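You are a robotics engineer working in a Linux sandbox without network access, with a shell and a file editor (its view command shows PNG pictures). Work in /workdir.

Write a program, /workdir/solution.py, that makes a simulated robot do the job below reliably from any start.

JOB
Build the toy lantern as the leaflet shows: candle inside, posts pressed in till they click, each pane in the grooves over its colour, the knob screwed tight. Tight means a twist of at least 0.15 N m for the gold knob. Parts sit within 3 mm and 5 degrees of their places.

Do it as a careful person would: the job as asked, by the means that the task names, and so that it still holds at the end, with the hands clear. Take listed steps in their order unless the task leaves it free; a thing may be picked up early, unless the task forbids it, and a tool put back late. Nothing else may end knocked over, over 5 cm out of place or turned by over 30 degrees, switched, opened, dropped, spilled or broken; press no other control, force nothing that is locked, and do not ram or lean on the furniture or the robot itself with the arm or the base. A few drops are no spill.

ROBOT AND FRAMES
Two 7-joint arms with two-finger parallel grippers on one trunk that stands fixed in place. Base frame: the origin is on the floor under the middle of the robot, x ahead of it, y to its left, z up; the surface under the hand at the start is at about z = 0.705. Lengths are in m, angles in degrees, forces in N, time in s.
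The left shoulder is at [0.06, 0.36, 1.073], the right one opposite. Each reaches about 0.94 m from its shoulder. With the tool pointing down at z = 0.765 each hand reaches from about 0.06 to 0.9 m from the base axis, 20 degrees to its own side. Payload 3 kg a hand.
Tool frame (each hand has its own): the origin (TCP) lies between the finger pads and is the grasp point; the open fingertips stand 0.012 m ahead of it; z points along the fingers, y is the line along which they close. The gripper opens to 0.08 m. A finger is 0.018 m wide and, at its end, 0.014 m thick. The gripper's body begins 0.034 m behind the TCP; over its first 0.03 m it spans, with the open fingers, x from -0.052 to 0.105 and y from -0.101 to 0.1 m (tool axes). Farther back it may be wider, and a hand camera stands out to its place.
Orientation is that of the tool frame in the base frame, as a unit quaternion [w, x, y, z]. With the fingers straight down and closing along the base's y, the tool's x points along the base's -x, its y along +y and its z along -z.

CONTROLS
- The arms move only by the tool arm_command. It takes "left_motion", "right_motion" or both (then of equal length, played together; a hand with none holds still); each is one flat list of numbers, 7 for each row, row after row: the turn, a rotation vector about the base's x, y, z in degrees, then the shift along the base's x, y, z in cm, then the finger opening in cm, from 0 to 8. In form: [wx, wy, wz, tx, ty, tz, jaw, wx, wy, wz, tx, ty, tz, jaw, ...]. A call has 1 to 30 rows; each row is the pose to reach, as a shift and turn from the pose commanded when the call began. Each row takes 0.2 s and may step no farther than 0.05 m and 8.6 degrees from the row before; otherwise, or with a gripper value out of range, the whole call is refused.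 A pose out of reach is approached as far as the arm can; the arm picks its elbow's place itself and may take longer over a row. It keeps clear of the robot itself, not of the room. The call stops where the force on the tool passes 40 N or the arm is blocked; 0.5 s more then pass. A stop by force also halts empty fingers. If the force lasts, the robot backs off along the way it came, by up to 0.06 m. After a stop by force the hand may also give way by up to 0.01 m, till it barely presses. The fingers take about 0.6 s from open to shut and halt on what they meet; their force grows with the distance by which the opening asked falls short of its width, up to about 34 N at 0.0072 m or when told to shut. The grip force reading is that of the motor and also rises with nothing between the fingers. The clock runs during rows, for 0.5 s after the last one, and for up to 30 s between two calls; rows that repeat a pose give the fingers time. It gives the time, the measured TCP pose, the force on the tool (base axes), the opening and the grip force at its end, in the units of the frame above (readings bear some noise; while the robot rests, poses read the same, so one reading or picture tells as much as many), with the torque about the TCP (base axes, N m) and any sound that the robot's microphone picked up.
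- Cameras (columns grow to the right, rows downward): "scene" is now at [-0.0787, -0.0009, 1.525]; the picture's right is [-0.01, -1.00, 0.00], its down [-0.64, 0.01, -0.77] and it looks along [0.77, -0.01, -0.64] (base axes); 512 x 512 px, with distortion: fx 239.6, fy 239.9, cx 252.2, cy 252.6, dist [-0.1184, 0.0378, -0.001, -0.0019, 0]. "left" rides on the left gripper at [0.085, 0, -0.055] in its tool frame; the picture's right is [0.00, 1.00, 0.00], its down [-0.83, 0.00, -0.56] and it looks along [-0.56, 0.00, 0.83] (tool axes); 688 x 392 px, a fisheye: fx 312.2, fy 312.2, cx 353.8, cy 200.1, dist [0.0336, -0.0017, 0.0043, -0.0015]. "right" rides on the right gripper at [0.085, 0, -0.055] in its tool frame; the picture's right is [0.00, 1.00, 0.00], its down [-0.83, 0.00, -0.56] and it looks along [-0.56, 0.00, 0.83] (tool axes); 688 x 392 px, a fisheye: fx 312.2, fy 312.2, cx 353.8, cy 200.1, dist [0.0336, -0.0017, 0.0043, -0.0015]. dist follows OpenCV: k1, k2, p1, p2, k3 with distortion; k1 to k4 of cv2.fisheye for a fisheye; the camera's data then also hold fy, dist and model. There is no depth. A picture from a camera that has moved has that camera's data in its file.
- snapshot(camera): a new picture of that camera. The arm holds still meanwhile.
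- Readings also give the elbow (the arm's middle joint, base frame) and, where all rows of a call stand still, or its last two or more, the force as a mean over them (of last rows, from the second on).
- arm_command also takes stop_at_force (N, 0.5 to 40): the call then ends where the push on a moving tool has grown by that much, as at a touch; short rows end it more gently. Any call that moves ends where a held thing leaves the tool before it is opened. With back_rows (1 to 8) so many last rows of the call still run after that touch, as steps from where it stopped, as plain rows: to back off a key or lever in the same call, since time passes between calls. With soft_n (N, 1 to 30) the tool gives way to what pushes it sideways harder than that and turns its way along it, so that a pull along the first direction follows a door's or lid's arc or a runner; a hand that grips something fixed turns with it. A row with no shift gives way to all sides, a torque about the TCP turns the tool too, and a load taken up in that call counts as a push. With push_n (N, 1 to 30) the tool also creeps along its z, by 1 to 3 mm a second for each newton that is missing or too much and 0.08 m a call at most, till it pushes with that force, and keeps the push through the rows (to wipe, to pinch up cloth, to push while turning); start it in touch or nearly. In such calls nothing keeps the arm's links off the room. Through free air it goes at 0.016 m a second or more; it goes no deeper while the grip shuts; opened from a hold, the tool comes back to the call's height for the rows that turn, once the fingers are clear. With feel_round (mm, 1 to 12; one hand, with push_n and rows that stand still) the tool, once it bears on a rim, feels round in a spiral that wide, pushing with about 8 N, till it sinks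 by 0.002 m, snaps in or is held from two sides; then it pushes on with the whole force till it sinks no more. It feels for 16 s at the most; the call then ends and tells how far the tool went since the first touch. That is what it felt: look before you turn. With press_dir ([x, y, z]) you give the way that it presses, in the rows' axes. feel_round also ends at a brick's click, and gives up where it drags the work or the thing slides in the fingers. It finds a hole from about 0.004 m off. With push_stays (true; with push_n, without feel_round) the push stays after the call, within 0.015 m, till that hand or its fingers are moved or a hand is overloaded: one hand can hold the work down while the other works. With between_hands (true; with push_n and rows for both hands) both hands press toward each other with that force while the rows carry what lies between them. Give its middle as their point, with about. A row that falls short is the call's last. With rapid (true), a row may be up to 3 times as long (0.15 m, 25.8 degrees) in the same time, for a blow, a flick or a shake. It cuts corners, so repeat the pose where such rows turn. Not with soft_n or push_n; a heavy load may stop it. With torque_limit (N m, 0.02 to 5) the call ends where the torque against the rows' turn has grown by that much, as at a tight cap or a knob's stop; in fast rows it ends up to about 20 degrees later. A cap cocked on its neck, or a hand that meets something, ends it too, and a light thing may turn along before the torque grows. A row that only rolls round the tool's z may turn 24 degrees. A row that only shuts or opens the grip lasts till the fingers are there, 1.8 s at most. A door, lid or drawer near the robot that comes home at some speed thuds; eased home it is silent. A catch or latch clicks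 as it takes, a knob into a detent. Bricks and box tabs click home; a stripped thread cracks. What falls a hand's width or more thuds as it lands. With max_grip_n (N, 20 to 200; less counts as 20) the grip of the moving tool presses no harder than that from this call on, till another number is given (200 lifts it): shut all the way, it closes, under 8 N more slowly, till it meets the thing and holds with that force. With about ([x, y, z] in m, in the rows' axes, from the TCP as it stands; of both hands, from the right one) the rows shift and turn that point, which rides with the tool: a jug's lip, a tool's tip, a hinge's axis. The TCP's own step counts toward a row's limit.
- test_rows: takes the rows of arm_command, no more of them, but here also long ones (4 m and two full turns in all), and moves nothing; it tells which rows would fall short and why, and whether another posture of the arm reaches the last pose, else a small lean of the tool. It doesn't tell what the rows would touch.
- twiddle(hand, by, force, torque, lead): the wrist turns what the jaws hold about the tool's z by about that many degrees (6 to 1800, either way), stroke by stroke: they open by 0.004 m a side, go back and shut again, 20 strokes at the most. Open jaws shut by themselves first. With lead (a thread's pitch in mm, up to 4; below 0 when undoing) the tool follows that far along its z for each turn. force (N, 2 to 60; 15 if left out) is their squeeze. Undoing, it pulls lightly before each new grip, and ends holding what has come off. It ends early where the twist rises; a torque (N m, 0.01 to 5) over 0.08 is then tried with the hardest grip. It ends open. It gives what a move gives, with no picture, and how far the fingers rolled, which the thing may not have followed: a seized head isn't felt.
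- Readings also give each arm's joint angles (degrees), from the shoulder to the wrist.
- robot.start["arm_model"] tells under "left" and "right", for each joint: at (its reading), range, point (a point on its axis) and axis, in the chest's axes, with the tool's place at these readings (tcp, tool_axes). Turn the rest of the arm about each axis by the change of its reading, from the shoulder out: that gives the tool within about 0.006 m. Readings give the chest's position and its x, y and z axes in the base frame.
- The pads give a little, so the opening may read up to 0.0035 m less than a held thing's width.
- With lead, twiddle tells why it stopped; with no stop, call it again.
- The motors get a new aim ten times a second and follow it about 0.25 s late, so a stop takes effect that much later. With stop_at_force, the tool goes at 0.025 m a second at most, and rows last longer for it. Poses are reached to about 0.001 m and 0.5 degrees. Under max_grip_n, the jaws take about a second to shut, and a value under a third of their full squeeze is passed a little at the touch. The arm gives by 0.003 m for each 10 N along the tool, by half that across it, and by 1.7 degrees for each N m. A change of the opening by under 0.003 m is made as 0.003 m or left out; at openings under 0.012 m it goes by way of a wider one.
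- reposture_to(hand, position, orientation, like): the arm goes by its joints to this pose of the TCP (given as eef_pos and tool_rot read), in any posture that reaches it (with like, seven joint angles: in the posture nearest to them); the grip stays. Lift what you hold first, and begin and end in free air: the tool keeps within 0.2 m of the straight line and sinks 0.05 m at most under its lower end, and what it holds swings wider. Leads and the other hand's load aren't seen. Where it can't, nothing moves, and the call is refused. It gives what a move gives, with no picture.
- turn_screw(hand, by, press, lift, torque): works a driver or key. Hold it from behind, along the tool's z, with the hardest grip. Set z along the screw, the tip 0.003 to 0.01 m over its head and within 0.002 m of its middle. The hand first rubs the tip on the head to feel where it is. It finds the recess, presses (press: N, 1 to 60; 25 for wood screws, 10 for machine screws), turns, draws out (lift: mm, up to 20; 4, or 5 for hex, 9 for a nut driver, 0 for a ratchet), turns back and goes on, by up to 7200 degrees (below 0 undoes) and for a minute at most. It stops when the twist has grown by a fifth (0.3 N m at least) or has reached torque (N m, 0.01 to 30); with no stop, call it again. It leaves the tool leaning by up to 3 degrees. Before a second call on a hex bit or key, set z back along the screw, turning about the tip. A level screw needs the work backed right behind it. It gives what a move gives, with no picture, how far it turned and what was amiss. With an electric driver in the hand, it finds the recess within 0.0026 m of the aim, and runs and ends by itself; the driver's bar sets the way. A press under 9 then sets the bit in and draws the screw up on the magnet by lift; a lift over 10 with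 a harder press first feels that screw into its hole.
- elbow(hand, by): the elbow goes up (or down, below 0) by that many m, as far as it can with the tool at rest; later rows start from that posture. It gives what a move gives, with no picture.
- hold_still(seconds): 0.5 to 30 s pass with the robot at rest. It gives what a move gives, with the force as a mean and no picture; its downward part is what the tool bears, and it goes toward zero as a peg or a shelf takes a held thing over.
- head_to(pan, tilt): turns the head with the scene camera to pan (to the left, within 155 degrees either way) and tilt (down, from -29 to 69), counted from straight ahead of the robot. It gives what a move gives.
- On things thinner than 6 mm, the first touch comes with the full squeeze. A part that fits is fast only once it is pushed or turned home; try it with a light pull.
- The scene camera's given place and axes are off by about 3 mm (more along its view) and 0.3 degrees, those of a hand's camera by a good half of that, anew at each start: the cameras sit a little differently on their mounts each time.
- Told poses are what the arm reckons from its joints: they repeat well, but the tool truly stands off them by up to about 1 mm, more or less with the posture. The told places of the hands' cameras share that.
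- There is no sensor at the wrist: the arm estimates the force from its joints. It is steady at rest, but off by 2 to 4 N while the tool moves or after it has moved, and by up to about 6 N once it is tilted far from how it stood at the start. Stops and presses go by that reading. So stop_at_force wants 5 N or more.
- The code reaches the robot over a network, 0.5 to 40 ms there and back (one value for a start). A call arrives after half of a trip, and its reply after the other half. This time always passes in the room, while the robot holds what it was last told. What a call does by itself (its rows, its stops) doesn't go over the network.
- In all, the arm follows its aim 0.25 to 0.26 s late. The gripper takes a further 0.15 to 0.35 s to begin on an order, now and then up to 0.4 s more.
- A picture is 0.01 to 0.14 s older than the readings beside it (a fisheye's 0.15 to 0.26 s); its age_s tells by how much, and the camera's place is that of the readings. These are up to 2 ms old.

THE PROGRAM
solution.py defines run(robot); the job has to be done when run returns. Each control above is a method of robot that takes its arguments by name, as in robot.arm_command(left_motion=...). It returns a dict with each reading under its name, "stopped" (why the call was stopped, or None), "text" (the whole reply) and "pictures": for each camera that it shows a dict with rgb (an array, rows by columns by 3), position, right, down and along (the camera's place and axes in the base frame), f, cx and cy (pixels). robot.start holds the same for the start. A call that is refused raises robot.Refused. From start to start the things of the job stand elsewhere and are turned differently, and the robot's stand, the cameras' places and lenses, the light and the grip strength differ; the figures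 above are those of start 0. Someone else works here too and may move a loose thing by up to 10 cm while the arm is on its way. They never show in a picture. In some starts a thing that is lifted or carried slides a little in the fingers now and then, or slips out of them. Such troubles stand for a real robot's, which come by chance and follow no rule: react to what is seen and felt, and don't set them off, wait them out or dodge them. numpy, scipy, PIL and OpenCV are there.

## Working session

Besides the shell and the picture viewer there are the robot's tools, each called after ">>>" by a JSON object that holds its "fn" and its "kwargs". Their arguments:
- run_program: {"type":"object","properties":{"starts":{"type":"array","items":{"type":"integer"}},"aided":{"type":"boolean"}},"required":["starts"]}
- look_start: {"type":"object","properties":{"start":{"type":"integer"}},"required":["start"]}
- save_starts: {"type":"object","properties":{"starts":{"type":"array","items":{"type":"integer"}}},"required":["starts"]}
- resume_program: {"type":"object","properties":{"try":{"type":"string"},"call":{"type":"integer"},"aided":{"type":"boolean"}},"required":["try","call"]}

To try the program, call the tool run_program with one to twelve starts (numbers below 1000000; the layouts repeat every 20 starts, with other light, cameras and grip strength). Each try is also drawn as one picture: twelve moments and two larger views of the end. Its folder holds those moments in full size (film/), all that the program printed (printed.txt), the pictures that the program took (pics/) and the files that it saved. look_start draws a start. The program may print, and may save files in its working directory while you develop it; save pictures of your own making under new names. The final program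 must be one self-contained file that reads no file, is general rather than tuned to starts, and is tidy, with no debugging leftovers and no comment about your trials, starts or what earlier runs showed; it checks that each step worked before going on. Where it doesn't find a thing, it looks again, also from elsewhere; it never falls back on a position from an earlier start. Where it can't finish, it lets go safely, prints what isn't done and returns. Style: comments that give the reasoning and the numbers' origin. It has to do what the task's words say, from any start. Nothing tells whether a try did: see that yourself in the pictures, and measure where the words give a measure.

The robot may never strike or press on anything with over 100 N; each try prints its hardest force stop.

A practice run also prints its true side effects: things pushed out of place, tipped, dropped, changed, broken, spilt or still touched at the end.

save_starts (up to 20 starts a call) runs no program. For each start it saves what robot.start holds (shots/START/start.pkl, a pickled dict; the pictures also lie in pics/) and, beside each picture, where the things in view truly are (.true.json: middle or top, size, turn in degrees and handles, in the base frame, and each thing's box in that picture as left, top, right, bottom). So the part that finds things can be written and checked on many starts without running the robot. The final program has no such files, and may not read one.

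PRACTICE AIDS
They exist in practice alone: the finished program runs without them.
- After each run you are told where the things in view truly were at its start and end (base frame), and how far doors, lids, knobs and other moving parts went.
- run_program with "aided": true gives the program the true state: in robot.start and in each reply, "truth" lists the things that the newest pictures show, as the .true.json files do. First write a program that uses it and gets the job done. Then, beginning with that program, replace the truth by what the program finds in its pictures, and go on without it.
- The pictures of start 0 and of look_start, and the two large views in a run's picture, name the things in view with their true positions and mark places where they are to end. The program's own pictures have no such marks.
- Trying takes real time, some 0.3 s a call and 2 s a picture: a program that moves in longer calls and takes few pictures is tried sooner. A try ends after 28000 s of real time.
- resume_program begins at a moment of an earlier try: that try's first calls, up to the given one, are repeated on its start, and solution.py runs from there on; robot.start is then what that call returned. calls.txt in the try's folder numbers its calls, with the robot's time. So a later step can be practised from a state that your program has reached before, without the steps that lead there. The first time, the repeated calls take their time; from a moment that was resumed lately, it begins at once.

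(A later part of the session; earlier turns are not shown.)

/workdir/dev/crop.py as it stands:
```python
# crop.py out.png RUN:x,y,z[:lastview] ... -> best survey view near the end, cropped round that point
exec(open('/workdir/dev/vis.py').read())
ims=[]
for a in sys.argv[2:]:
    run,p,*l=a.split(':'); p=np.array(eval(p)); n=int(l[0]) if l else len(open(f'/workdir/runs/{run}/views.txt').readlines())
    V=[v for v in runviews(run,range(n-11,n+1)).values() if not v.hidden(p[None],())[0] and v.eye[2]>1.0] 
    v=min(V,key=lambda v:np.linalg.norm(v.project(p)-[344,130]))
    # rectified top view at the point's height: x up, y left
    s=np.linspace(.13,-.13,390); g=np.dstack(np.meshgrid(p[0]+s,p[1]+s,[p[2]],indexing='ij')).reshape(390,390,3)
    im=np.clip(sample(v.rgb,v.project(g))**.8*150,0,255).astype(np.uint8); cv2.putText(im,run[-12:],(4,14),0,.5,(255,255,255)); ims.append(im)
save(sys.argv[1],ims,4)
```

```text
truly, at the start (base frame, m): lantern base middle [0.503, 0.067, 0.72], turned -175.0 degrees; toy candle middle [0.489, 0.554, 0.729], turned 132.0 degrees; red picture pane middle [0.532, -0.16, 0.759], turned -90.0 degrees; yellow picture pane middle [0.472, -0.16, 0.759], turned -90.0 degrees; yellow picture pane middle [0.352, -0.16, 0.759], turned -90.0 degrees; red picture pane middle [0.412, -0.16, 0.759], turned -90.0 degrees; square lantern roof middle [0.384, -0.302, 0.758], turned -90.0 degrees; green lantern bead middle [0.318, 0.538, 0.713], turned 21.0 degrees; round lantern roof middle [0.52, -0.295, 0.724], turned -90.0 degrees; lantern post middle [0.505, 0.43, 0.774], turned -90.0 degrees; lantern post middle [0.505, 0.37, 0.774], turned -90.0 degrees; lantern post middle [0.505, 0.31, 0.774], turned -90.0 degrees; lantern post middle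 [0.505, 0.25, 0.774], turned -90.0 degrees; gold knob middle [0.286, 0.226, 0.716], turned 52.0 degrees; shape sorter lid middle [0.813, -0.265, 0.794], turned to -0.0 degrees (shut 0.0, open 115.0); red cube block middle [0.68, -0.19, 0.721], turned -90.0 degrees
truly, at the end (base frame, m): lantern base middle [0.502, 0.068, 0.72], turned -178.0 degrees; yellow picture pane middle [0.461, 0.066, 0.778], turned -88.0 degrees; red picture pane middle [0.504, 0.026, 0.778], turned -178.0 degrees; square lantern roof middle [0.503, 0.069, 0.878], turned -88.0 degrees; green lantern bead middle [0.503, 0.068, 0.879], turned 81.0 degrees; round lantern roof middle [0.503, 0.068, 0.901], turned -102.0 degrees; lantern post middle [0.462, 0.024, 0.777], turned 2.0 degrees; lantern post middle [0.546, 0.028, 0.777], turned 2.0 degrees; lantern post middle [0.459, 0.108, 0.777], turned -88.0 degrees; gold knob middle [0.503, 0.069, 0.926], turned -105.0 degrees; tray of lantern posts middle [0.445, 0.34, 0.715], turned -90.0 degrees; glockenspiel mallet middle [0.562, -0.52, 0.713], turned -90.0 degrees; green hexagon block middle [0.658, -0.349, 0.724], turned -39.0 degrees; tray of lantern panes middle [0.44, -0.24, 0.716], turned -90.0 degrees; toy glockenspiel middle [0.65, -0.52, 0.718], turned -90.0 degrees; yellow triangle block middle [0.685, -0.293, 0.724], turned -56.0 degrees
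truly, parts that move: shape sorter lid turns from 0 (shut) to 115 (open) degrees: -0 at the start, -0 to -0 on the way, -0 at the end; left birch drawer slides from 0 (shut) to 304 (open) mm: 0 at the start, 0 to 0 on the way, 0 at the end; top grey drawer slides from 0 (shut) to 296 (open) mm: 0 at the start, 0 to 0 on the way, 0 at the end; middle birch drawer slides from 0 (shut) to 304 (open) mm: 0 at the start, 0 to 0 on the way, 0 at the end
The red pane slipped out of the fingers.
The red pane is not seen in its place: looking for it.
The lantern is built and its knob is tight.

start 584: the program ran to its end; ended at 874 s after 594 calls; force stops 0; side effects: none; picture: runs/061_start584/film.png
truly, at the start (base frame, m): lantern base middle [0.661, -0.03, 0.72], turned 102.0 degrees; toy candle middle [0.582, 0.346, 0.734], turned -83.0 degrees; red picture pane middle [0.682, -0.26, 0.759], turned -90.0 degrees; yellow picture pane middle [0.622, -0.26, 0.759], turned -90.0 degrees; yellow picture pane middle [0.502, -0.26, 0.759], turned -90.0 degrees; red picture pane middle [0.562, -0.26, 0.759], turned -90.0 degrees; square lantern roof middle [0.534, -0.402, 0.758], turned -90.0 degrees; green lantern bead middle [0.507, 0.451, 0.713], turned 124.0 degrees; round lantern roof middle [0.676, -0.373, 0.724], turned -42.0 degrees; lantern post middle [0.665, 0.315, 0.774], turned -88.0 degrees; lantern post middle [0.667, 0.255, 0.774], turned -88.0 degrees; lantern post middle [0.669, 0.195, 0.774], turned -88.0 degrees; lantern post middle [0.671, 0.135, 0.774], turned -88.0 degrees; gold knob middle [0.462, 0.0, 0.716], turned 81.0 degrees; tray of lantern posts middle [0.608, 0.223, 0.715], turned -88.0 degrees; tray of lantern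 panes middle [0.59, -0.34, 0.716], turned -90.0 degrees
truly, at the end (base frame, m): lantern base middle [0.663, -0.031, 0.72], turned 103.0 degrees; yellow picture pane middle [0.673, -0.072, 0.778], turned -167.0 degrees; red picture pane middle [0.622, -0.041, 0.778], turned -77.0 degrees; square lantern roof middle [0.662, -0.032, 0.878], turned -77.0 degrees; green lantern bead middle [0.662, -0.032, 0.879], turned 121.0 degrees; round lantern roof middle [0.662, -0.032, 0.901], turned -45.0 degrees; lantern post middle [0.612, 0.0, 0.777], turned 13.0 degrees; lantern post middle [0.631, -0.082, 0.777], turned 14.0 degrees; lantern post middle [0.713, -0.063, 0.777], turned -77.0 degrees; gold knob middle [0.662, -0.032, 0.926], turned -128.0 degrees; tray of lantern panes middle [0.591, -0.34, 0.716], turned -90.0 degrees; tray of lantern posts middle [0.608, 0.223, 0.715], turned -88.0 degrees; middle birch drawer middle [0.581, -0.428, 0.591], slid to 0.0 (shut 0.0, open 0.304)
truly, parts that move: top grey drawer slides from 0 (shut) to 296 (open) mm: 0 at the start, 0 to 0 on the way, 0 at the end; left birch drawer slides from 0 (shut) to 304 (open) mm: 0 at the start, 0 to 0 on the way, 0 at the end; middle birch drawer slides from 0 (shut) to 304 (open) mm: 0 at the start, 0 to 0 on the way, 0 at the end
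The post slipped out of the fingers.
The post is not seen in its place: looking for it.
The yellow pane slipped out of the fingers.
The yellow pane is not seen in its place: looking for it.
The lantern is built and its knob is tight.

start 585: the program ran to its end; ended at 838 s after 580 calls; force stops 0; side effects: none; picture: runs/061_start585/film.png
truly, at the start (base frame, m): lantern base middle [0.568, -0.129, 0.72], turned -128.0 degrees; toy candle middle [0.39, 0.248, 0.729], turned -144.0 degrees; red picture pane middle [0.632, -0.31, 0.759], turned -90.0 degrees; yellow picture pane middle [0.572, -0.31, 0.759], turned -90.0 degrees; yellow picture pane middle [0.452, -0.31, 0.759], turned -90.0 degrees; red picture pane middle [0.512, -0.31, 0.759], turned -90.0 degrees; square lantern roof middle [0.484, -0.452, 0.758], turned -90.0 degrees; green lantern bead middle [0.434, -0.062, 0.713], turned 51.0 degrees; round lantern roof middle [0.605, -0.415, 0.724], turned 98.0 degrees; lantern post middle [0.615, 0.261, 0.774], turned -91.0 degrees; lantern post middle [0.613, 0.201, 0.774], turned -91.0 degrees; lantern post middle [0.612, 0.141, 0.774], turned -91.0 degrees; lantern post middle [0.61, 0.081, 0.774], turned -91.0 degrees; gold knob middle [0.386, 0.133, 0.716], turned -147.0 degrees; tray of lantern panes middle [0.54, -0.39, 0.716], turned -90.0 degrees; tray of lantern posts middle [0.552, 0.172, 0.715], turned -91.0 degrees
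truly, at the end (base frame, m): lantern base middle [0.568, -0.129, 0.72], turned -131.0 degrees; red picture pane middle [0.536, -0.102, 0.778], turned -131.0 degrees; yellow picture pane middle [0.541, -0.16, 0.778], turned 139.0 degrees; square lantern roof middle [0.568, -0.129, 0.878], turned -41.0 degrees; round lantern roof middle [0.568, -0.129, 0.901], turned 95.0 degrees; lantern post middle [0.572, -0.188, 0.777], turned -41.0 degrees; lantern post middle [0.563, -0.069, 0.777], turned -41.0 degrees; lantern post middle [0.509, -0.133, 0.777], turned -131.0 degrees; gold knob middle [0.568, -0.129, 0.926], turned -122.0 degrees; tray of lantern panes middle [0.539, -0.39, 0.716], turned -90.0 degrees; tray of lantern posts middle [0.552, 0.172, 0.715], turned -91.0 degrees; blue cylinder block middle [0.758, -0.393, 0.724], turned -73.0 degrees; green hexagon block middle [0.758, -0.499, 0.724], turned -39.0 degrees; yellow triangle block middle [0.785, -0.443, 0.724], turned -56.0 degrees; blue stacking ring middle [0.735, -0.27, 0.714], turned -90.0 degrees; middle birch drawer middle [0.531, -0.478, 0.591], slid to 0.0 (shut 0.0, open 0.304)
truly, parts that move: left birch drawer slides from 0 (shut) to 304 (open) mm: 0 at the start, 0 to 0 on the way, 0 at the end; top grey drawer slides from 0 (shut) to 296 (open) mm: 0 at the start, 0 to 0 on the way, 0 at the end; middle birch drawer slides from 0 (shut) to 304 (open) mm: 0 at the start, 0 to 0 on the way, 0 at the end
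The square roof slipped out of the fingers.
The square roof is not seen in its place: looking for it.
The round roof slipped out of the fingers.
The round roof is not seen in its place: looking for it.
The lantern is built and its knob is tight.

start 586: the program ran to its end; ended at 940 s after 640 calls; force stops 0; side effects: none; picture: runs/061_start586/film.png
truly, at the start (base frame, m): lantern base middle [0.638, 0.015, 0.72], turned 67.0 degrees; toy candle middle [0.482, 0.009, 0.729], turned -101.0 degrees; red picture pane middle [0.682, -0.16, 0.759], turned -90.0 degrees; yellow picture pane middle [0.622, -0.16, 0.759], turned -90.0 degrees; yellow picture pane middle [0.502, -0.16, 0.759], turned -90.0 degrees; red picture pane middle [0.562, -0.16, 0.759], turned -90.0 degrees; square lantern roof middle [0.534, -0.302, 0.758], turned -90.0 degrees; green lantern bead middle [0.475, 0.549, 0.713], turned 64.0 degrees; round lantern roof middle [0.67, -0.295, 0.724], turned -90.0 degrees; lantern post middle [0.658, 0.421, 0.774], turned -92.0 degrees; lantern post middle [0.656, 0.361, 0.774], turned -92.0 degrees; lantern post middle [0.654, 0.301, 0.774], turned -92.0 degrees; lantern post middle [0.652, 0.241, 0.774], turned -92.0 degrees; gold knob middle [0.596, 0.398, 0.721], turned -124.0 degrees; tray of lantern posts middle [0.595, 0.333, 0.715], turned -92.0 degrees; tray of lantern panes middle [0.59, -0.24, 0.716], turned -90.0 degrees
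truly, at the end (base frame, m): lantern base middle [0.637, 0.015, 0.72], turned 64.0 degrees; red picture pane middle [0.599, 0.034, 0.778], turned -116.0 degrees; yellow picture pane middle [0.618, -0.023, 0.778], turned -27.0 degrees; square lantern roof middle [0.637, 0.015, 0.878], turned -26.0 degrees; green lantern bead middle [0.637, 0.016, 0.879], turned 69.0 degrees; round lantern roof middle [0.637, 0.015, 0.901], turned -84.0 degrees; lantern post middle [0.656, -0.041, 0.777], turned -26.0 degrees; lantern post middle [0.618, 0.071, 0.777], turned -26.0 degrees; lantern post middle [0.581, -0.004, 0.777], turned -116.0 degrees; gold knob middle [0.637, 0.015, 0.926], turned -72.0 degrees; tray of lantern posts middle [0.594, 0.333, 0.715], turned -92.0 degrees; tray of lantern panes middle [0.59, -0.24, 0.716], turned -90.0 degrees; glockenspiel mallet middle [0.712, -0.52, 0.713], turned -90.0 degrees
truly, parts that move: left birch drawer slides from 0 (shut) to 304 (open) mm: 0 at the start, 0 to 0 on the way, 0 at the end; top grey drawer slides from 0 (shut) to 296 (open) mm: 0 at the start, 0 to 0 on the way, 0 at the end; middle birch drawer slides from 0 (shut) to 304 (open) mm: 0 at the start, 0 to 0 on the way, 0 at the end
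The post slipped out of the fingers.
The post is not seen in its place: looking for it.
The yellow pane slipped out of the fingers.
The yellow pane is not seen in its place: looking for it.
There is no room to grip the yellow pane: it is drawn clear.
Looking for the yellow pane again.
The lantern is built and its knob is tight.

start 587: the program ran to its end; ended at 1643 s after 1036 calls; force stops 0; side effects: none; picture: runs/061_start587/film.png
truly, at the start (base frame, m): lantern base middle [0.524, -0.076, 0.72], turned -127.0 degrees; toy candle middle [0.438, 0.221, 0.734], turned 108.0 degrees; red picture pane middle [0.582, -0.31, 0.759], turned -90.0 degrees; yellow picture pane middle [0.522, -0.31, 0.759], turned -90.0 degrees; yellow picture pane middle [0.402, -0.31, 0.759], turned -90.0 degrees; red picture pane middle [0.462, -0.31, 0.759], turned -90.0 degrees; square lantern roof middle [0.434, -0.452, 0.758], turned -90.0 degrees; green lantern bead middle [0.389, 0.152, 0.718], turned 95.0 degrees; round lantern roof middle [0.355, -0.2, 0.719], turned -165.0 degrees; lantern post middle [0.555, 0.28, 0.774], turned -90.0 degrees; lantern post middle [0.555, 0.22, 0.774], turned -90.0 degrees; lantern post middle [0.555, 0.16, 0.774], turned -90.0 degrees; lantern post middle [0.555, 0.1, 0.774], turned -90.0 degrees; gold knob middle [0.371, -0.012, 0.716], turned -50.0 degrees; lantern leaflet middle [0.787, 0.079, 0.838], turned -79.0 degrees; tray of lantern posts middle [0.495, 0.19, 0.715], turned -90.0 degrees
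truly, at the end (base frame, m): lantern base middle [0.525, -0.079, 0.72], turned -122.0 degrees; yellow picture pane middle [0.547, -0.044, 0.778], turned 148.0 degrees; yellow picture pane middle [0.503, -0.115, 0.778], turned 148.0 degrees; red picture pane middle [0.489, -0.057, 0.778], turned -121.0 degrees; square lantern roof middle [0.524, -0.079, 0.878], turned -32.0 degrees; green lantern bead middle [0.523, -0.079, 0.879], turned 64.0 degrees; round lantern roof middle [0.393, -0.203, 0.719], turned -18.0 degrees; lantern post middle [0.538, -0.137, 0.777], turned -32.0 degrees; lantern post middle [0.583, -0.066, 0.777], turned -32.0 degrees; lantern post middle [0.511, -0.021, 0.777], turned -32.0 degrees; lantern post middle [0.467, -0.093, 0.777], turned -122.0 degrees; gold knob middle [0.371, -0.012, 0.716], turned -50.0 degrees; tray of lantern panes middle [0.49, -0.39, 0.716], turned -90.0 degrees; blue cylinder block middle [0.708, -0.393, 0.724], turned -73.0 degrees; tray of lantern posts middle [0.495, 0.19, 0.715], turned -90.0 degrees; green hexagon block middle [0.708, -0.499, 0.724], turned -39.0 degrees
truly, parts that move: shape sorter lid turns from 0 (shut) to 115 (open) degrees: -0 at the start, -0 to -0 on the way, -0 at the end; left birch drawer slides from 0 (shut) to 304 (open) mm: 0 at the start, 0 to 0 on the way, 0 at the end; top grey drawer slides from 0 (shut) to 296 (open) mm: 0 at the start, 0 to 0 on the way, 0 at the end; middle birch drawer slides from 0 (shut) to 304 (open) mm: 0 at the start, 0 to 0 on the way, 0 at the end
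Looking for the candle again.
The red pane slipped out of the fingers.
The red pane is not seen in its place: looking for it.
The round roof slipped out of the fingers.
The round roof is not seen in its place: looking for it.
Looking for the round roof again.
Looking for the round roof again.
There is no room to grip the round roof: it is drawn clear.
Looking for the round roof again.
Looking for the round roof again.
Looking for the round roof again.
There is no room to grip the round roof: it is drawn clear.
Looking for the round roof again.
Looking for the round roof again.
Looking for the round roof again.
There is no room to grip the round roof: it is drawn clear.
Looking for the round roof again.
Looking for the round roof again.
Looking for the round roof again.
There is no room to grip the round roof: it is drawn clear.
Looking for the round roof again.
Not finished: no round roof could be found and picked up. Not built in: round roof, knob.

start 588: the program ran to its end; ended at 1218 s after 807 calls; force stops 0; side effects: none; picture: runs/061_start588/film.png
truly, at the start (base frame, m): lantern base middle [0.603, -0.046, 0.72], turned 29.0 degrees; toy candle middle [0.513, 0.317, 0.734], turned 29.0 degrees; red picture pane middle [0.632, -0.26, 0.759], turned -90.0 degrees; yellow picture pane middle [0.572, -0.26, 0.759], turned -90.0 degrees; yellow picture pane middle [0.452, -0.26, 0.759], turned -90.0 degrees; red picture pane middle [0.512, -0.26, 0.759], turned -90.0 degrees; square lantern roof middle [0.484, -0.402, 0.758], turned -90.0 degrees; green lantern bead middle [0.451, -0.047, 0.713], turned -166.0 degrees; round lantern roof middle [0.62, -0.395, 0.724], turned -90.0 degrees; lantern post middle [0.605, 0.33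, 0.774], turned -90.0 degrees; lantern post middle [0.605, 0.27, 0.774], turned -90.0 degrees; lantern post middle [0.605, 0.21, 0.774], turned -90.0 degrees; lantern post middle [0.605, 0.15, 0.774], turned -90.0 degrees; gold knob middle [0.55, 0.42, 0.716], turned 53.0 degrees; tray of lantern posts middle [0.545, 0.24, 0.715], turned -90.0 degrees; tray of lantern panes middle [0.54, -0.34, 0.716], turned -90.0 degrees
truly, at the end (base frame, m): lantern base middle [0.601, -0.043, 0.72], turned 29.0 degrees; red picture pane middle [0.582, -0.007, 0.778], turned -151.0 degrees; yellow picture pane middle [0.565, -0.063, 0.778], turned 119.0 degrees; red picture pane middle [0.621, -0.08, 0.778], turned -151.0 degrees; square lantern roof middle [0.601, -0.043, 0.878], turned -62.0 degrees; green lantern bead middle [0.601, -0.043, 0.879], turned -168.0 degrees; round lantern roof middle [0.601, -0.043, 0.901], turned -90.0 degrees; lantern post middle [0.544, -0.026, 0.777], turned 29.0 degrees; lantern post middle [0.585, -0.1, 0.777], turned -61.0 degrees; lantern post middle [0.658, -0.06, 0.777], turned -62.0 degrees; lantern post middle [0.618, 0.014, 0.777], turned -151.0 degrees; gold knob middle [0.601, -0.043, 0.926], turned 157.0 degrees; tray of lantern panes middle [0.54, -0.34, 0.716], turned -90.0 degrees; tray of lantern posts middle [0.545, 0.24, 0.715], turned -90.0 degrees; green hexagon block middle [0.758, -0.449, 0.724], turned -39.0 degrees; blue cylinder block middle [0.758, -0.343, 0.724], turned -73.0 degrees
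truly, parts that move: top grey drawer slides from 0 (shut) to 296 (open) mm: 0 at the start, 0 to 0 on the way, 0 at the end; left birch drawer slides from 0 (shut) to 304 (open) mm: 0 at the start, 0 to 0 on the way, 0 at the end; middle birch drawer slides from 0 (shut) to 304 (open) mm: 0 at the start, 0 to 0 on the way, 0 at the end
The post slipped out of the fingers.
The post is not seen in its place: looking for it.
The post slipped out of the fingers.
The post is not seen in its place: looking for it.
The red pane slipped out of the fingers.
The red pane is not seen in its place: looking for it.
The yellow pane slipped out of the fingers.
The yellow pane is not seen in its place: looking for it.
The red pane is set down again.
Looking for the red pane again.
The lantern is built and its knob is tight.

start 589: the program ran to its end; ended at 704 s after 489 calls; force stops 0; side effects: none; picture: runs/061_start589/film.png
truly, at the start (base frame, m): lantern base middle [0.49, 0.024, 0.72], turned 158.0 degrees; toy candle middle [0.366, 0.077, 0.729], turned -43.0 degrees; red picture pane middle [0.581, -0.201, 0.759], turned -91.0 degrees; yellow picture pane middle [0.521, -0.2, 0.759], turned -91.0 degrees; yellow picture pane middle [0.401, -0.198, 0.759], turned -91.0 degrees; red picture pane middle [0.461, -0.199, 0.759], turned -91.0 degrees; square lantern roof middle [0.432, -0.341, 0.758], turned -91.0 degrees; green lantern bead middle [0.344, 0.188, 0.713], turned -86.0 degrees; round lantern roof middle [0.552, -0.388, 0.724], turned 0.0 degrees; lantern post middle [0.555, 0.38, 0.774], turned -90.0 degrees; lantern post middle [0.555, 0.32, 0.774], turned -90.0 degrees; lantern post middle [0.555, 0.26, 0.774], turned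 -90.0 degrees; lantern post middle [0.555, 0.2, 0.774], turned -90.0 degrees; gold knob middle [0.4, 0.261, 0.721], turned 132.0 degrees; lantern leaflet middle [0.762, 0.169, 0.838], turned -85.0 degrees; blue stacking ring middle [0.685, -0.17, 0.714], turned -90.0 degrees
truly, at the end (base frame, m): lantern base middle [0.491, 0.027, 0.72], turned 158.0 degrees; yellow picture pane middle [0.453, 0.043, 0.778], turned -112.0 degrees; red picture pane middle [0.476, -0.012, 0.778], turned 158.0 degrees; square lantern roof middle [0.491, 0.026, 0.878], turned -21.0 degrees; green lantern bead middle [0.491, 0.026, 0.879], turned -106.0 degrees; round lantern roof middle [0.491, 0.026, 0.901], turned -4.0 degrees; lantern post middle [0.437, 0.003, 0.777], turned -21.0 degrees; lantern post middle [0.515, -0.028, 0.777], turned -23.0 degrees; lantern post middle [0.546, 0.05, 0.777], turned -22.0 degrees; lantern post middle [0.468, 0.081, 0.777], turned -112.0 degrees; gold knob middle [0.491, 0.026, 0.926], turned 87.0 degrees; tray of lantern posts middle [0.495, 0.29, 0.715], turned -90.0 degrees; tray of lantern panes middle [0.488, -0.279, 0.716], turned -91.0 degrees; green hexagon block middle [0.708, -0.399, 0.724], turned -39.0 degrees; glockenspiel mallet middle [0.612, -0.57, 0.713], turned -90.0 degrees; blue cylinder block middle [0.708, -0.293, 0.724], turned -73.0 degrees
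truly, parts that move: left birch drawer slides from 0 (shut) to 304 (open) mm: 0 at the start, 0 to 0 on the way, 0 at the end; top grey drawer slides from 0 (shut) to 296 (open) mm: 0 at the start, 0 to 0 on the way, 0 at the end; middle birch drawer slides from 0 (shut) to 304 (open) mm: 0 at the start, 0 to 0 on the way, 0 at the end
The lantern is built and its knob is tight.

start 590: the program ran to its end; ended at 1875 s after 1114 calls; force stops 0; side effects: none; picture: runs/061_start590/film.png
truly, at the start (base frame, m): lantern base middle [0.648, 0.028, 0.72], turned -163.0 degrees; toy candle middle [0.526, 0.502, 0.729], turned -174.0 degrees; red picture pane middle [0.682, -0.21, 0.759], turned -90.0 degrees; yellow picture pane middle [0.622, -0.21, 0.759], turned -90.0 degrees; yellow picture pane middle [0.502, -0.21, 0.759], turned -90.0 degrees; red picture pane middle [0.562, -0.21, 0.759], turned -90.0 degrees; square lantern roof middle [0.534, -0.352, 0.758], turned -90.0 degrees; green lantern bead middle [0.591, 0.488, 0.713], turned 19.0 degrees; round lantern roof middle [0.677, -0.337, 0.724], turned -49.0 degrees; lantern post middle [0.646, 0.376, 0.774], turned -88.0 degrees; lantern post middle [0.648, 0.316, 0.774], turned -88.0 degrees; lantern post middle [0.65, 0.256, 0.774], turned -88.0 degrees; lantern post middle [0.652, 0.196, 0.774], turned -88.0 degrees; gold knob middle [0.48, 0.363, 0.721], turned -130.0 degrees; tray of lantern posts middle [0.589, 0.284, 0.715], turned -88.0 degrees; tray of lantern panes middle [0.59, -0.29, 0.716], turned -90.0 degrees
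truly, at the end (base frame, m): lantern base middle [0.648, 0.027, 0.72], turned -163.0 degrees; red picture pane middle [0.636, 0.067, 0.778], turned -163.0 degrees; yellow picture pane middle [0.608, 0.015, 0.778], turned -73.0 degrees; yellow picture pane middle [0.688, 0.039, 0.778], turned -72.0 degrees; red picture pane middle [0.635, -0.24, 0.727], turned -1.0 degrees; square lantern roof middle [0.531, -0.355, 0.758], turned -90.0 degrees; green lantern bead middle [0.591, 0.488, 0.713], turned 19.0 degrees; round lantern roof middle [0.674, -0.341, 0.724], turned -49.0 degrees; lantern post middle [0.676, 0.079, 0.777], turned 108.0 degrees; lantern post middle [0.621, -0.026, 0.777], turned 17.0 degrees; lantern post middle [0.701, -0.001, 0.777], turned 17.0 degrees; lantern post middle [0.596, 0.054, 0.777], turned -162.0 degrees; gold knob middle [0.48, 0.363, 0.721], turned -130.0 degrees; tray of lantern panes middle [0.588, -0.293, 0.716], turned -91.0 degrees; tray of lantern posts middle [0.589, 0.284, 0.715], turned -88.0 degrees; glockenspiel mallet middle [0.712, -0.57, 0.713], turned -90.0 degrees
truly, parts that move: left birch drawer slides from 0 (shut) to 304 (open) mm: 0 at the start, 0 to 0 on the way, 0 at the end; top grey drawer slides from 0 (shut) to 296 (open) mm: 0 at the start, 0 to 0 on the way, 0 at the end; middle birch drawer slides from 0 (shut) to 304 (open) mm: 0 at the start, 0 to 0 on the way, 0 at the end
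The post slipped out of the fingers.
The post is not seen in its place: looking for it.
The post slipped out of the fingers.
The post is not seen in its place: looking for it.
The post is set down again.
Looking for the post again.
The red pane slipped out of the fingers.
The red pane is not seen in its place: looking for it.
The red pane slipped out of the fingers.
The red pane is not seen in its place: looking for it.
Looking for the red pane again.
There is no room to grip the red pane: it is drawn clear.
Looking for the red pane again.
There is no room to grip the red pane: it is drawn clear.
Looking for the red pane again.
There is no room to grip the red pane: it is drawn clear.
Looking for the red pane again.
There is no room to grip the red pane: it is drawn clear.
Looking for the red pane again.
Looking for the red pane again.
Looking for the red pane again.
There is no room to grip the red pane: it is drawn clear.
Looking for the red pane again.
Looking for the red pane again.
Looking for the red pane again.
Looking for the red pane again.
There is no room to grip the red pane: it is drawn clear.
Looking for the red pane again.
Not finished: no red pane could be found and picked up. Not built in: red pane, square roof, bead, round roof, knob.

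start 591: the program ran to its end; ended at 1153 s after 762 calls; force stops 0; side effects: none; picture: runs/061_start591/film.png
truly, at the start (base frame, m): lantern base middle [0.611, -0.083, 0.72], turned -41.0 degrees; toy candle middle [0.464, -0.131, 0.729], turned -28.0 degrees; red picture pane middle [0.632, -0.31, 0.759], turned -90.0 degrees; yellow picture pane middle [0.572, -0.31, 0.759], turned -90.0 degrees; yellow picture pane middle [0.452, -0.31, 0.759], turned -90.0 degrees; red picture pane middle [0.512, -0.31, 0.759], turned -90.0 degrees; square lantern roof middle [0.484, -0.452, 0.758], turned -90.0 degrees; green lantern bead middle [0.551, 0.299, 0.718], turned 146.0 degrees; round lantern roof middle [0.62, -0.445, 0.724], turned -90.0 degrees; lantern post middle [0.605, 0.28, 0.774], turned -90.0 degrees; lantern post middle [0.605, 0.22, 0.774], turned -90.0 degrees; lantern post middle [0.605, 0.16, 0.774], turned -90.0 degrees; lantern post middle [0.605, 0.1, 0.774], turned -90.0 degrees; gold knob middle [0.381, 0.264, 0.716], turned -23.0 degrees; tray of lantern posts middle [0.545, 0.19, 0.715], turned -90.0 degrees; tray of lantern panes middle [0.54, -0.39, 0.716], turned -90.0 degrees
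truly, at the end (base frame, m): lantern base middle [0.611, -0.081, 0.72], turned -43.0 degrees; red picture pane middle [0.582, -0.112, 0.778], turned -42.0 degrees; yellow picture pane middle [0.58, -0.053, 0.778], turned -133.0 degrees; square lantern roof middle [0.61, -0.081, 0.878], turned -43.0 degrees; round lantern roof middle [0.61, -0.081, 0.901], turned -165.0 degrees; lantern post middle [0.551, -0.084, 0.777], turned -42.0 degrees; lantern post middle [0.613, -0.141, 0.777], turned -42.0 degrees; lantern post middle [0.608, -0.022, 0.777], turned -133.0 degrees; gold knob middle [0.61, -0.081, 0.926], turned 6.0 degrees; tray of lantern panes middle [0.54, -0.39, 0.716], turned -90.0 degrees; tray of lantern posts middle [0.545, 0.19, 0.715], turned -90.0 degrees; blue cylinder block middle [0.758, -0.393, 0.724], turned -73.0 degrees; green hexagon block middle [0.758, -0.499, 0.724], turned -39.0 degrees; yellow triangle block middle [0.785, -0.443, 0.724], turned -56.0 degrees; blue stacking ring middle [0.735, -0.27, 0.714], turned -89.0 degrees; middle birch drawer middle [0.531, -0.478, 0.591], slid to 0.0 (shut 0.0, open 0.304)
truly, parts that move: left birch drawer slides from 0 (shut) to 304 (open) mm: 0 at the start, 0 to 0 on the way, 0 at the end; top grey drawer slides from 0 (shut) to 296 (open) mm: 0 at the start, 0 to 0 on the way, 0 at the end; middle birch drawer slides from 0 (shut) to 304 (open) mm: 0 at the start, 0 to 0 on the way, 0 at the end
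The candle slipped out of the fingers.
The candle is not seen in its place: looking for it.
There is no room to grip the candle: it is drawn clear.
Looking for the candle again.
The red pane slipped out of the fingers.
The red pane is not seen in its place: looking for it.
The bead slipped out of the fingers.
The bead is not seen in its place: looking for it.
The round roof slipped out of the fingers.
The round roof is not seen in its place: looking for it.
The lantern is built and its knob is tight.
```

```bash
cd /workdir; cat > dev/last.sh <<'EOF'
#!/bin/bash
# last.sh RUN [n from end] : log of one step without the survey rows
awk -v k=${2:-0} '/> build_in/{n++} {a[n]=a[n] "\n" $0} END{print a[n-k]}' /workdir/runs/$1/log.txt | grep -v -E '^    c[0-9]+ t[0-9]+ [lr] \[[0-9.]+ [-0-9.]+ 10[12][0-9]|^> (survey|find_)|^< find_lantern' | sed 's/ G [-0-9.]* E .*//; s/Tz [-0-9.]* //' | cut -c1-${W:-170}
EOF
chmod +x dev/last.sh; dev/last.sh 061_start587 | head -70
```

```text
> build_in round roof 
> fetch round roof 
> sight right round roof
    c413 t620 r [364.3 -196.5 970.1 -0.5 0.1 59.9] F -0.4 -0.1 0.6 w 41.1   
   refine round roof [90] [354.8 -201.4 704.8 0.0 0.0 0.0] d [0.0 -0.5 0.1 0.0 0.0 0.0] 1.00
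   fit sight [90] [354.8 -201.4 704.6 0.0 0.0 0.0] d [0.0 0.0 -0.2 0.0 0.0 0.0] 1.00
    c416 t622 r [355.3 -200.0 970.2 0.1 -0.1 25.1] F 0.5 1.7 -2.0 w 41.1   
    c417 t626 r [354.8 -201.0 891.7 0.0 -0.1 25.3] F -2.0 0.8 -1.1 w 41.1   
    c418 t629 r [355.3 -200.9 818.4 0.0 0.0 24.8] F -0.2 0.2 -0.7 w 41.1   
    c419 t633 r [354.3 -201.6 760.1 0.0 0.0 25.3] F -0.3 1.0 -2.3 w 41.1   
   refine round roof [90, 91] [354.9 -201.2 704.2 0.0 0.0 0.0] d [0.1 0.2 -0.6 0.0 0.0 0.0] 0.97
   fit sight [91] [354.9 -201.2 704.1 0.0 0.0 0.0] d [0.0 0.0 -0.1 0.0 0.0 0.0] 0.95
< sight True 
> grip right round roof
    c421 t634 r [354.7 -200.3 754.8 0.0 0.0 24.8] F -0.6 1.6 -1.3 w 41.1   
    c422 t635 r [355.1 -201.4 736.2 0.0 0.0 24.8] F -1.2 1.3 0.1 w 41.1   
    c423 t636 r [355.1 -201.4 736.2 0.0 0.0 24.8] F -1.1 1.3 0.1 w 22.8   
< grip True 
> lift right 
    c424 t638 r [355.2 -201.7 760.1 0.0 0.0 25.0] F 0.5 0.5 -1.8 w 22.8   T[0, 1, 17] tilt 0
DROP round roof at row 3 of 6
    c427 t640 r [382.9 -181.0 990.4 -0.4 0.0 25.3] F -0.4 0.4 -0.7 w 30.9  ['heard: thud'] T[-1, -23, 271] tilt 177
    c428 t642 r [383.3 -181.1 990.2 0.2 -0.1 25.3] F -0.2 0.5 -1.2 w 0.0   
    c429 t643 r [383.3 -181.1 990.2 0.2 -0.1 25.3] F -0.2 0.5 -1.2 w 41.5   
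> trace right round roof 
< find_parts True round roof[391.9 -204.6 728.0 1.5 1.7 0.0] knob[369.5 -12.1 704.6 0.0 0.0 0.0] trays 2
> study round roof
    c455 t685 r [392.4 -204.9 970.5 0.3 -0.0 80.0] F -1.0 3.1 -1.3 w 79.9   
    c458 t688 r [392.4 -203.7 970.1 -0.1 -0.2 20.1] F -0.5 -0.2 -1.5 w 79.9   
    c461 t691 r [392.2 -204.0 969.8 -0.1 0.1 -39.7] F -0.5 1.2 -2.5 w 79.9   
   refine round roof [100, 101, 102] [392.2 -205.1 728.9 3.3 -2.6 -0.2] d [0.3 -0.5 0.9 1.8 -4.2 -0.1] 0.92
< study True 
> fetch round roof 
> sight right round roof
    c464 t694 r [388.5 -215.7 972.6 3.5 -2.2 24.7] F 0.8 1.4 -0.4 w 41.1   
    c466 t695 r [391.3 -208.0 972.6 3.4 -2.7 24.8] F -1.2 0.7 -0.9 w 41.1   
    c467 t698 r [390.6 -207.6 903.3 3.4 -2.7 24.8] F -1.4 -0.2 -1.2 w 41.1   
    c468 t702 r [391.7 -207.8 834.6 2.9 -2.6 24.8] F -1.9 0.7 -2.0 w 41.1   
    c469 t705 r [390.9 -207.9 784.7 3.4 -2.7 24.8] F -0.6 2.0 -1.6 w 41.1   
< sight True 
> grip right round roof
    c470 t706 r [391.2 -207.1 779.8 3.4 -2.7 24.8] F 0.0 0.1 -0.7 w 41.1   
    c471 t707 r [390.6 -207.5 760.7 3.6 -2.3 25.1] F -1.2 0.6 -1.5 w 41.1   
    c472 t709 r [390.7 -207.5 760.7 3.6 -2.3 25.1] F -1.2 0.6 -1.5 w 0.0   
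    c473 t710 r [390.7 -207.5 760.7 3.6 -2.3 25.1] F -1.2 0.6 -1.5 w 41.1   
    c474 t711 r [390.6 -208.3 785.7 3.6 -2.3 25.1] F 0.0 1.7 -0.6 w 41.1   
< grip False 
< find_parts True round roof[392.0 -204.8 728.0 1.3 2.1 0.0] knob[369.3 -12.4 704.7 0.0 0.0 0.0] trays 2
> study round roof
    c500 t751 r [392.2 -204.1 970.8 -0.2 0.1 80.1] F -0.1 -0.5 -1.7 w 79.9   
    c503 t754 r [392.3 -204.3 970.1 -0.1 -0.1 20.1] F -1.1 0.7 -1.8 w 79.9   
    c506 t756 r [392.1 -204.5 969.9 0.1 -0.4 -39.8] F -0.9 0.8 -2.1 w 79.9   
   refine round roof [111, 112, 113] [392.3 -205.2 729.2 2.5 -1.3 -0.1] d [0.3 -0.3 1.3 1.2 -3.4 -0.0] 0.95
< study True 
> sight right round roof
    c509 t761 r [386.8 -214.7 970.1 2.4 -1.4 64.8] F 1.3 1.0 -1.8 w 41.1   
    c511 t762 r [391.3 -206.3 970.3 2.3 -1.3 64.8] F 0.0 1.7 -0.4 w 41.1   
    c512 t765 r [391.4 -206.5 902.1 2.4 -1.4 64.8] F -0.7 3.0 -1.0 w 41.1   
    c513 t768 r [391.4 -206.3 833.8 2.8 -1.4 65.0] F -1.2 1.5 0.0 w 41.1   
    c514 t772 r [391.5 -206.3 784.2 2.3 -1.4 65.0] F -1.0 0.2 -0.4 w 41.1   
< sight True 
> grip right round roof
    c515 t772 r [391.2 -207.4 779.7 2.3 -1.4 65.0] F -0.1 1.2 -1.2 w 41.1   
    c516 t774 r [391.9 -206.3 761.3 2.8 -1.4 65.0] F -0.9 1.8 -1.2 w 41.1   
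    c517 t775 r [391.9 -206.3 761.3 2.8 -1.4 65.0] F -0.9 1.8 -1.2 w 0.0   
    c518 t776 r [391.9 -206.3 761.3 2.8 -1.4 65.0] F -1.0 1.8 -1.2 w 41.1   
    c519 t778 r [391.5 -206.2 784.0 2.8 -1.4 65.0] F -0.6 0.9 -1.7 w 41.1   
< grip False 
< find_parts True round roof[392.0 -204.3 727.9 -2.3 -1.7 0.0] knob[370.1 -11.6 704.8 0.0 0.0 0.0] trays 2
```

```bash
cd /workdir; dev/last.sh 061_start590 | grep -E '^(>|<|DROP)|refine|heard|w (0.0|[0-9]\.[0-9]) ' | cut -c1-140 | head -90
```

```text
> build_in red pane 
> fetch red pane 
< find_parts True red pane[640.8 -153.1 726.2 0.4 24.1 -0.6]FALLEN square roof[535.0 -351.4 708.8 0.0 0.0 -0.5] bead[591.9 488.1 705.1 0.0 0
> study red pane
   refine red pane [128, 129, 130] [641.1 -153.0 725.1 0.2 24.5 -0.9] d [0.7 -0.9 -0.1 -0.2 -0.2 -0.4] 1.00
< study True 
> drag_clear red pane 
> sight right red pane
    c602 t952 r [640.2 -202.5 882.2 -0.2 0.2 29.9] F -0.7 -3.3 -1.1 w 3.2   
    c604 t953 r [640.2 -202.2 881.9 0.1 0.0 30.3] F -0.3 -2.9 -1.8 w 3.2   
    c605 t956 r [640.4 -202.0 818.5 0.1 0.0 30.3] F -0.9 -2.1 0.1 w 3.2   
    c606 t959 r [640.1 -202.4 769.3 0.0 -0.1 29.8] F -1.8 -2.3 0.1 w 3.2   
< sight True 
    c607 t966 r [640.4 -201.9 747.0 0.1 -0.1 29.8] F -1.3 -3.3 1.8 w 3.2 row 13 (right hand): TOUCH  
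    c608 t967 r [640.5 -201.9 746.9 0.2 0.2 29.8] F -2.6 -3.5 6.2 w 3.5   
    c609 t968 r [631.8 -206.8 744.1 0.0 -0.1 29.8] F -2.0 -2.8 3.1 w 3.2   
    c610 t969 r [632.2 -206.7 768.4 0.1 -0.1 29.8] F -3.4 -2.7 -1.5 w 3.2   
< find_parts True red pane[640.5 -156.4 726.8 0.8 24.5 -0.6]FALLEN square roof[535.0 -351.7 709.9 0.0 0.0 -0.4] bead[592.3 487.9 705.1 0.0 0
> study red pane
   refine red pane [139, 140, 141] [640.7 -156.0 725.5 0.4 24.6 -0.8] d [0.7 -1.0 -0.4 -0.4 -0.2 -0.1] 0.99
< study True 
> drag_clear red pane 
> sight right red pane
    c652 t1045 r [639.7 -205.6 881.5 -0.3 0.1 29.8] F -2.2 -2.2 -2.3 w 3.7   
    c654 t1046 r [639.5 -204.7 881.7 0.3 0.1 30.3] F -1.7 -4.1 -1.1 w 3.7   
    c655 t1049 r [639.8 -204.8 818.3 0.1 -0.2 30.3] F -2.0 -1.9 0.4 w 3.7   
    c656 t1052 r [640.8 -205.1 770.0 -0.0 0.1 29.9] F -1.7 -2.4 -0.1 w 3.7   
< sight True 
    c657 t1059 r [640.1 -205.3 747.3 0.1 0.1 29.9] F -1.4 -1.5 0.1 w 3.9 row 14 (right hand): TOUCH  
    c658 t1060 r [640.4 -205.3 747.1 0.2 0.2 30.0] F -4.3 -2.8 8.1 w 3.9   
    c659 t1062 r [632.0 -209.2 744.4 0.0 0.0 29.9] F 0.3 -1.5 3.5 w 3.7   
    c660 t1063 r [631.2 -210.4 768.3 -0.0 0.1 29.9] F -0.7 -1.4 -2.6 w 3.7   
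< find_parts True red pane[640.4 -160.6 726.6 0.9 24.2 -0.3]FALLEN square roof[534.7 -351.3 710.0 0.0 0.0 -0.7] bead[592.1 488.0 705.1 0.0 0
> study red pane
   refine red pane [150, 151, 152] [640.7 -159.8 725.3 0.4 24.6 -0.8] d [0.8 -1.1 -0.8 -0.5 -0.4 -0.4] 0.99
< study True 
> drag_clear red pane 
> sight right red pane
    c699 t1131 r [639.8 -209.5 882.1 -0.3 -0.1 30.1] F 0.1 -0.5 -0.8 w 3.7   
    c701 t1132 r [639.9 -208.5 882.2 0.2 0.1 30.1] F -0.3 -0.9 -1.6 w 3.7   
    c702 t1135 r [640.7 -209.1 818.4 0.2 0.1 30.1] F -1.1 -0.9 -2.3 w 3.7   
    c703 t1138 r [639.3 -208.9 769.6 0.2 0.1 29.7] F -1.6 -1.8 0.1 w 3.7   
< sight True 
    c704 t1146 r [639.6 -208.5 747.6 -0.3 0.1 30.1] F -1.8 -2.1 -0.6 w 3.5 row 13 (right hand): TOUCH  
    c705 t1147 r [640.9 -208.5 747.1 -0.1 0.1 30.1] F -3.2 -3.4 8.0 w 3.7   
    c706 t1148 r [634.8 -218.0 744.3 -0.1 -0.0 30.0] F 1.2 0.7 3.6 w 3.9   
    c707 t1150 r [634.3 -218.5 768.4 -0.3 0.1 30.1] F -1.7 -1.2 -3.1 w 3.7   
< find_parts True red pane[640.4 -170.1 726.3 0.5 24.5 -0.8]FALLEN square roof[535.0 -351.5 710.1 0.0 0.0 -0.7] bead[591.9 487.9 705.1 0.0 0
> study red pane
   refine red pane [161, 162, 163] [640.6 -169.5 725.2 0.5 24.5 -0.8] d [0.7 -0.9 -0.6 -0.0 0.0 -0.0] 1.00
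< study True 
> drag_clear red pane 
> sight right red pane
    c742 t1214 r [639.2 -218.8 882.7 -0.0 0.1 29.8] F -1.8 -2.1 -1.3 w 3.9   
    c744 t1215 r [640.1 -218.8 882.6 -0.0 0.1 29.8] F -2.5 -1.7 -0.9 w 3.9   
    c745 t1218 r [640.0 -218.6 818.9 0.1 -0.2 30.1] F -1.5 -0.6 0.2 w 3.9   
    c746 t1221 r [640.0 -218.4 769.0 0.1 -0.2 30.1] F -1.7 -0.9 -1.1 w 3.9   
< sight True 
    c747 t1229 r [639.8 -218.4 747.6 -0.1 0.2 30.1] F -1.2 -0.9 1.2 w 3.9 row 13 (right hand): TOUCH  
    c748 t1230 r [640.0 -218.3 747.4 0.1 0.4 30.2] F -3.2 -1.6 7.2 w 3.9   
    c749 t1232 r [632.5 -226.2 744.4 0.1 0.0 30.1] F 0.8 1.8 4.5 w 3.9   
    c750 t1233 r [631.4 -226.9 765.8 -0.1 0.3 30.1] F -1.3 -3.3 -1.5 w 3.9   
< find_parts True red pane[640.6 -178.4 726.8 1.1 24.1 -0.7]FALLEN square roof[535.2 -352.7 708.4 0.0 0.0 -0.5] bead[592.2 488.3 705.1 0.0 0
> study red pane
   refine red pane [172, 173, 174] [640.7 -177.6 725.4 0.4 24.7 -0.8] d [0.6 -1.3 -0.8 -0.8 -0.1 -0.6] 1.00
< study True 
> sight right red pane
< sight True 
> grip right red pane
    c797 t1318 r [647.6 -259.6 743.6 0.3 24.3 89.3] F -0.8 -1.3 0.1 w 0.0   
< grip False 
< find_parts True red pane[641.2 -178.0 726.6 0.9 23.5 -0.8]FALLEN square roof[534.9 -351.5 710.1 0.0 0.0 -0.6] bead[592.1 488.2 705.0 0.0 0
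> study red pane
   refine red pane [183, 184, 185] [641.2 -177.4 725.0 0.5 24.1 -0.8] d [0.6 -1.5 -0.6 -0.4 0.1 -0.5] 1.00
< study True 
> sight right red pane
< sight True 
> grip right red pane
    c847 t1406 r [648.1 -259.1 742.9 0.5 23.8 89.1] F -1.4 -2.0 -2.1 w 0.0   
< grip False 
< find_parts True red pane[641.0 -177.6 726.0 0.4 23.9 -1.1]FALLEN square roof[535.1 -351.6 708.7 0.0 0.0 -0.5] bead[592.0 487.9 705.1 0.0 0
> study red pane
   refine red pane [194, 195, 196] [641.1 -177.4 725.4 0.5 24.1 -0.7] d [0.3 -0.6 -0.2 0.1 0.4 -0.3] 1.00
< study True 
> drag_clear red pane 
> sight right red pane
    c885 t1474 r [639.7 -226.7 882.7 -0.3 -0.1 29.8] F -2.6 -0.7 -1.5 w 3.0   
    c887 t1475 r [641.1 -226.7 882.6 0.2 0.1 29.8] F -2.3 -0.3 -1.6 w 3.0   
    c888 t1478 r [640.7 -226.3 818.4 0.2 0.1 29.8] F -2.2 -2.1 -0.3 w 3.0   
    c889 t1481 r [640.2 -226.2 768.7 -0.3 -0.1 30.2] F -1.6 -2.1 -0.8 w 3.0   
```

```bash
cd /workdir; cat dev/story.py; python3 dev/story.py 061_start581 | cut -c1-900
```

```text
# story.py RUN..: the steps in which something was dropped
import sys,re
for run in sys.argv[1:]:
    print('==',run)
    for s in open(f'/workdir/runs/{run}/log.txt').read().split('> build_in ')[1:]:
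        if 'DROP' not in s and '> survey' not in s: continue
        name=s.split('\n')[0].strip(); out=[]
        for l in s.split('\n'):
            if l.startswith('DROP'): out.append('DROP'+l.split('row')[1])
            elif l.startswith('< find_parts'):
                f=[m for m in re.findall(r'([a-z ]+\[[^]]*\](?:FALLEN)?)',l[12:]) if m.strip().startswith(name) and ('FALLEN' in m or name not in ('post','red pane','yellow pane'))]
                out.append('found'+(''.join(m[m.index('['):] for m in f) or ' -'))
            elif l.startswith('<') and (' False' in l or 'inspect' in l or 'holds_fast' in l): out.append(l[2:].strip())
            elif re.match(r'> (hand_on|put_back|take_again|sight|shove|drag_clear)',l): out.append(' '.join(l[2:].split()[:2]))
            elif 'out of reach' in l: out.append('REACH')
            elif 'passed its limit' in l: out.append('FORCE')
            elif 'first touch' in l: out.append('FEEL')
        print(' ',name+':',' | '.join(out)[:900])
== 061_start581
  post: sight right | DROP 1 of 4 | found - | sight right | inspect 0.1
  post: drag_clear post | sight left | found - | drag_clear post | sight left | found - | sight left | put_back left | found - | sight right | hand_on right | FEEL | inspect -0.3
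  red pane: sight right | DROP 3 of 4 | found - | sight right | inspect 0.1
  red pane: sight right | grip False | found - | sight right | grip False | found - | drag_clear red | sight right | found - | study False | found - | sight right | sight False | found - | sight right | DROP 5 of 4 | inspect | found - | study False | inspect | sight right | inspect 0.0
  red pane: found - | sight right | hand_on right | put_back right | found - | sight left | grip False | found - | sight right | sight False | found - | sight left | hand_on left | found - | found - | found - | found - | sight right | sight False | found - | found - | found - | sight right | sight False | found - | sight right | sight False | found - | found - | sight right | sight False | found - | sight right | sight False | found - | found -
```

```bash
cd /workdir; python3 dev/crop.py /tmp/c2.png 061_start590:.64,-.2,.726:127 061_start590:.64,-.22,.726:182 061_start590:.64,-.24,.726 061_start581:.625,-.209,.72; dev/last.sh 061_start590 | sed -n '/174\]/,/183, 184/p' | cut -c1-150 | head -30
```

```text
   refine red pane [172, 173, 174] [640.7 -177.6 725.4 0.4 24.7 -0.8] d [0.6 -1.3 -0.8 -0.8 -0.1 -0.6] 1.00
< study True 
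> sight right red pane
    c789 t1302 r [684.2 -245.9 897.3 11.4 7.0 31.2] F -3.2 -1.6 0.3 w 79.8   
    c790 t1306 r [720.8 -261.3 903.1 0.3 24.7 89.0] F -2.7 -0.9 -1.0 w 79.8   
    c792 t1306 r [659.4 -260.0 902.7 0.8 24.6 89.0] F -0.7 -1.7 -2.0 w 79.8   
    c793 t1310 r [660.4 -259.8 829.1 0.4 24.7 89.3] F -1.5 -0.1 0.5 w 79.8   
    c794 t1314 r [660.1 -259.7 769.9 0.4 24.7 89.3] F -1.0 -0.1 2.4 w 79.8   
< sight True 
> grip right red pane
    c795 t1315 r [657.4 -259.7 764.7 0.4 24.7 89.3] F -0.7 -1.1 1.0 w 79.8   
    c796 t1317 r [647.6 -259.6 743.7 0.3 24.3 89.3] F -0.6 -1.4 1.0 w 79.8 row 7 (right hand): TOUCH  
    c797 t1318 r [647.6 -259.6 743.6 0.3 24.3 89.3] F -0.8 -1.3 0.1 w 0.0   
    c798 t1320 r [647.6 -259.6 743.7 0.3 24.3 89.3] F -0.7 -1.3 0.2 w 79.8   
    c799 t1321 r [659.8 -259.2 769.4 0.3 24.3 89.3] F -0.6 -1.1 -3.3 w 79.8   
< grip False 
    c801 t1324 r [585.0 -142.9 958.8 3.0 13.7 42.1] F -0.2 -1.4 -1.7 w 79.8   
< find_parts True red pane[641.2 -178.0 726.6 0.9 23.5 -0.8]FALLEN square roof[534.9 -351.5 710.1 0.0 0.0 -0.6] bead[592.1 488.2 705.0 0.0 0.0 0.0] ro
> study red pane
    c830 t1381 r [641.0 -226.6 881.8 -0.2 -0.1 80.2] F -1.5 -1.4 -1.9 w 79.8   
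    c833 t1384 r [640.1 -227.6 882.3 0.0 0.0 20.0] F -0.8 -1.3 -0.2 w 79.8   
    c836 t1387 r [639.7 -227.2 882.5 0.1 0.3 -39.8] F -1.0 -0.8 -1.0 w 79.8   
   refine red pane [183, 184, 185] [641.2 -177.4 725.0 0.5 24.1 -0.8] d [0.6 -1.5 -0.6 -0.4 0.1 -0.5] 1.00
```

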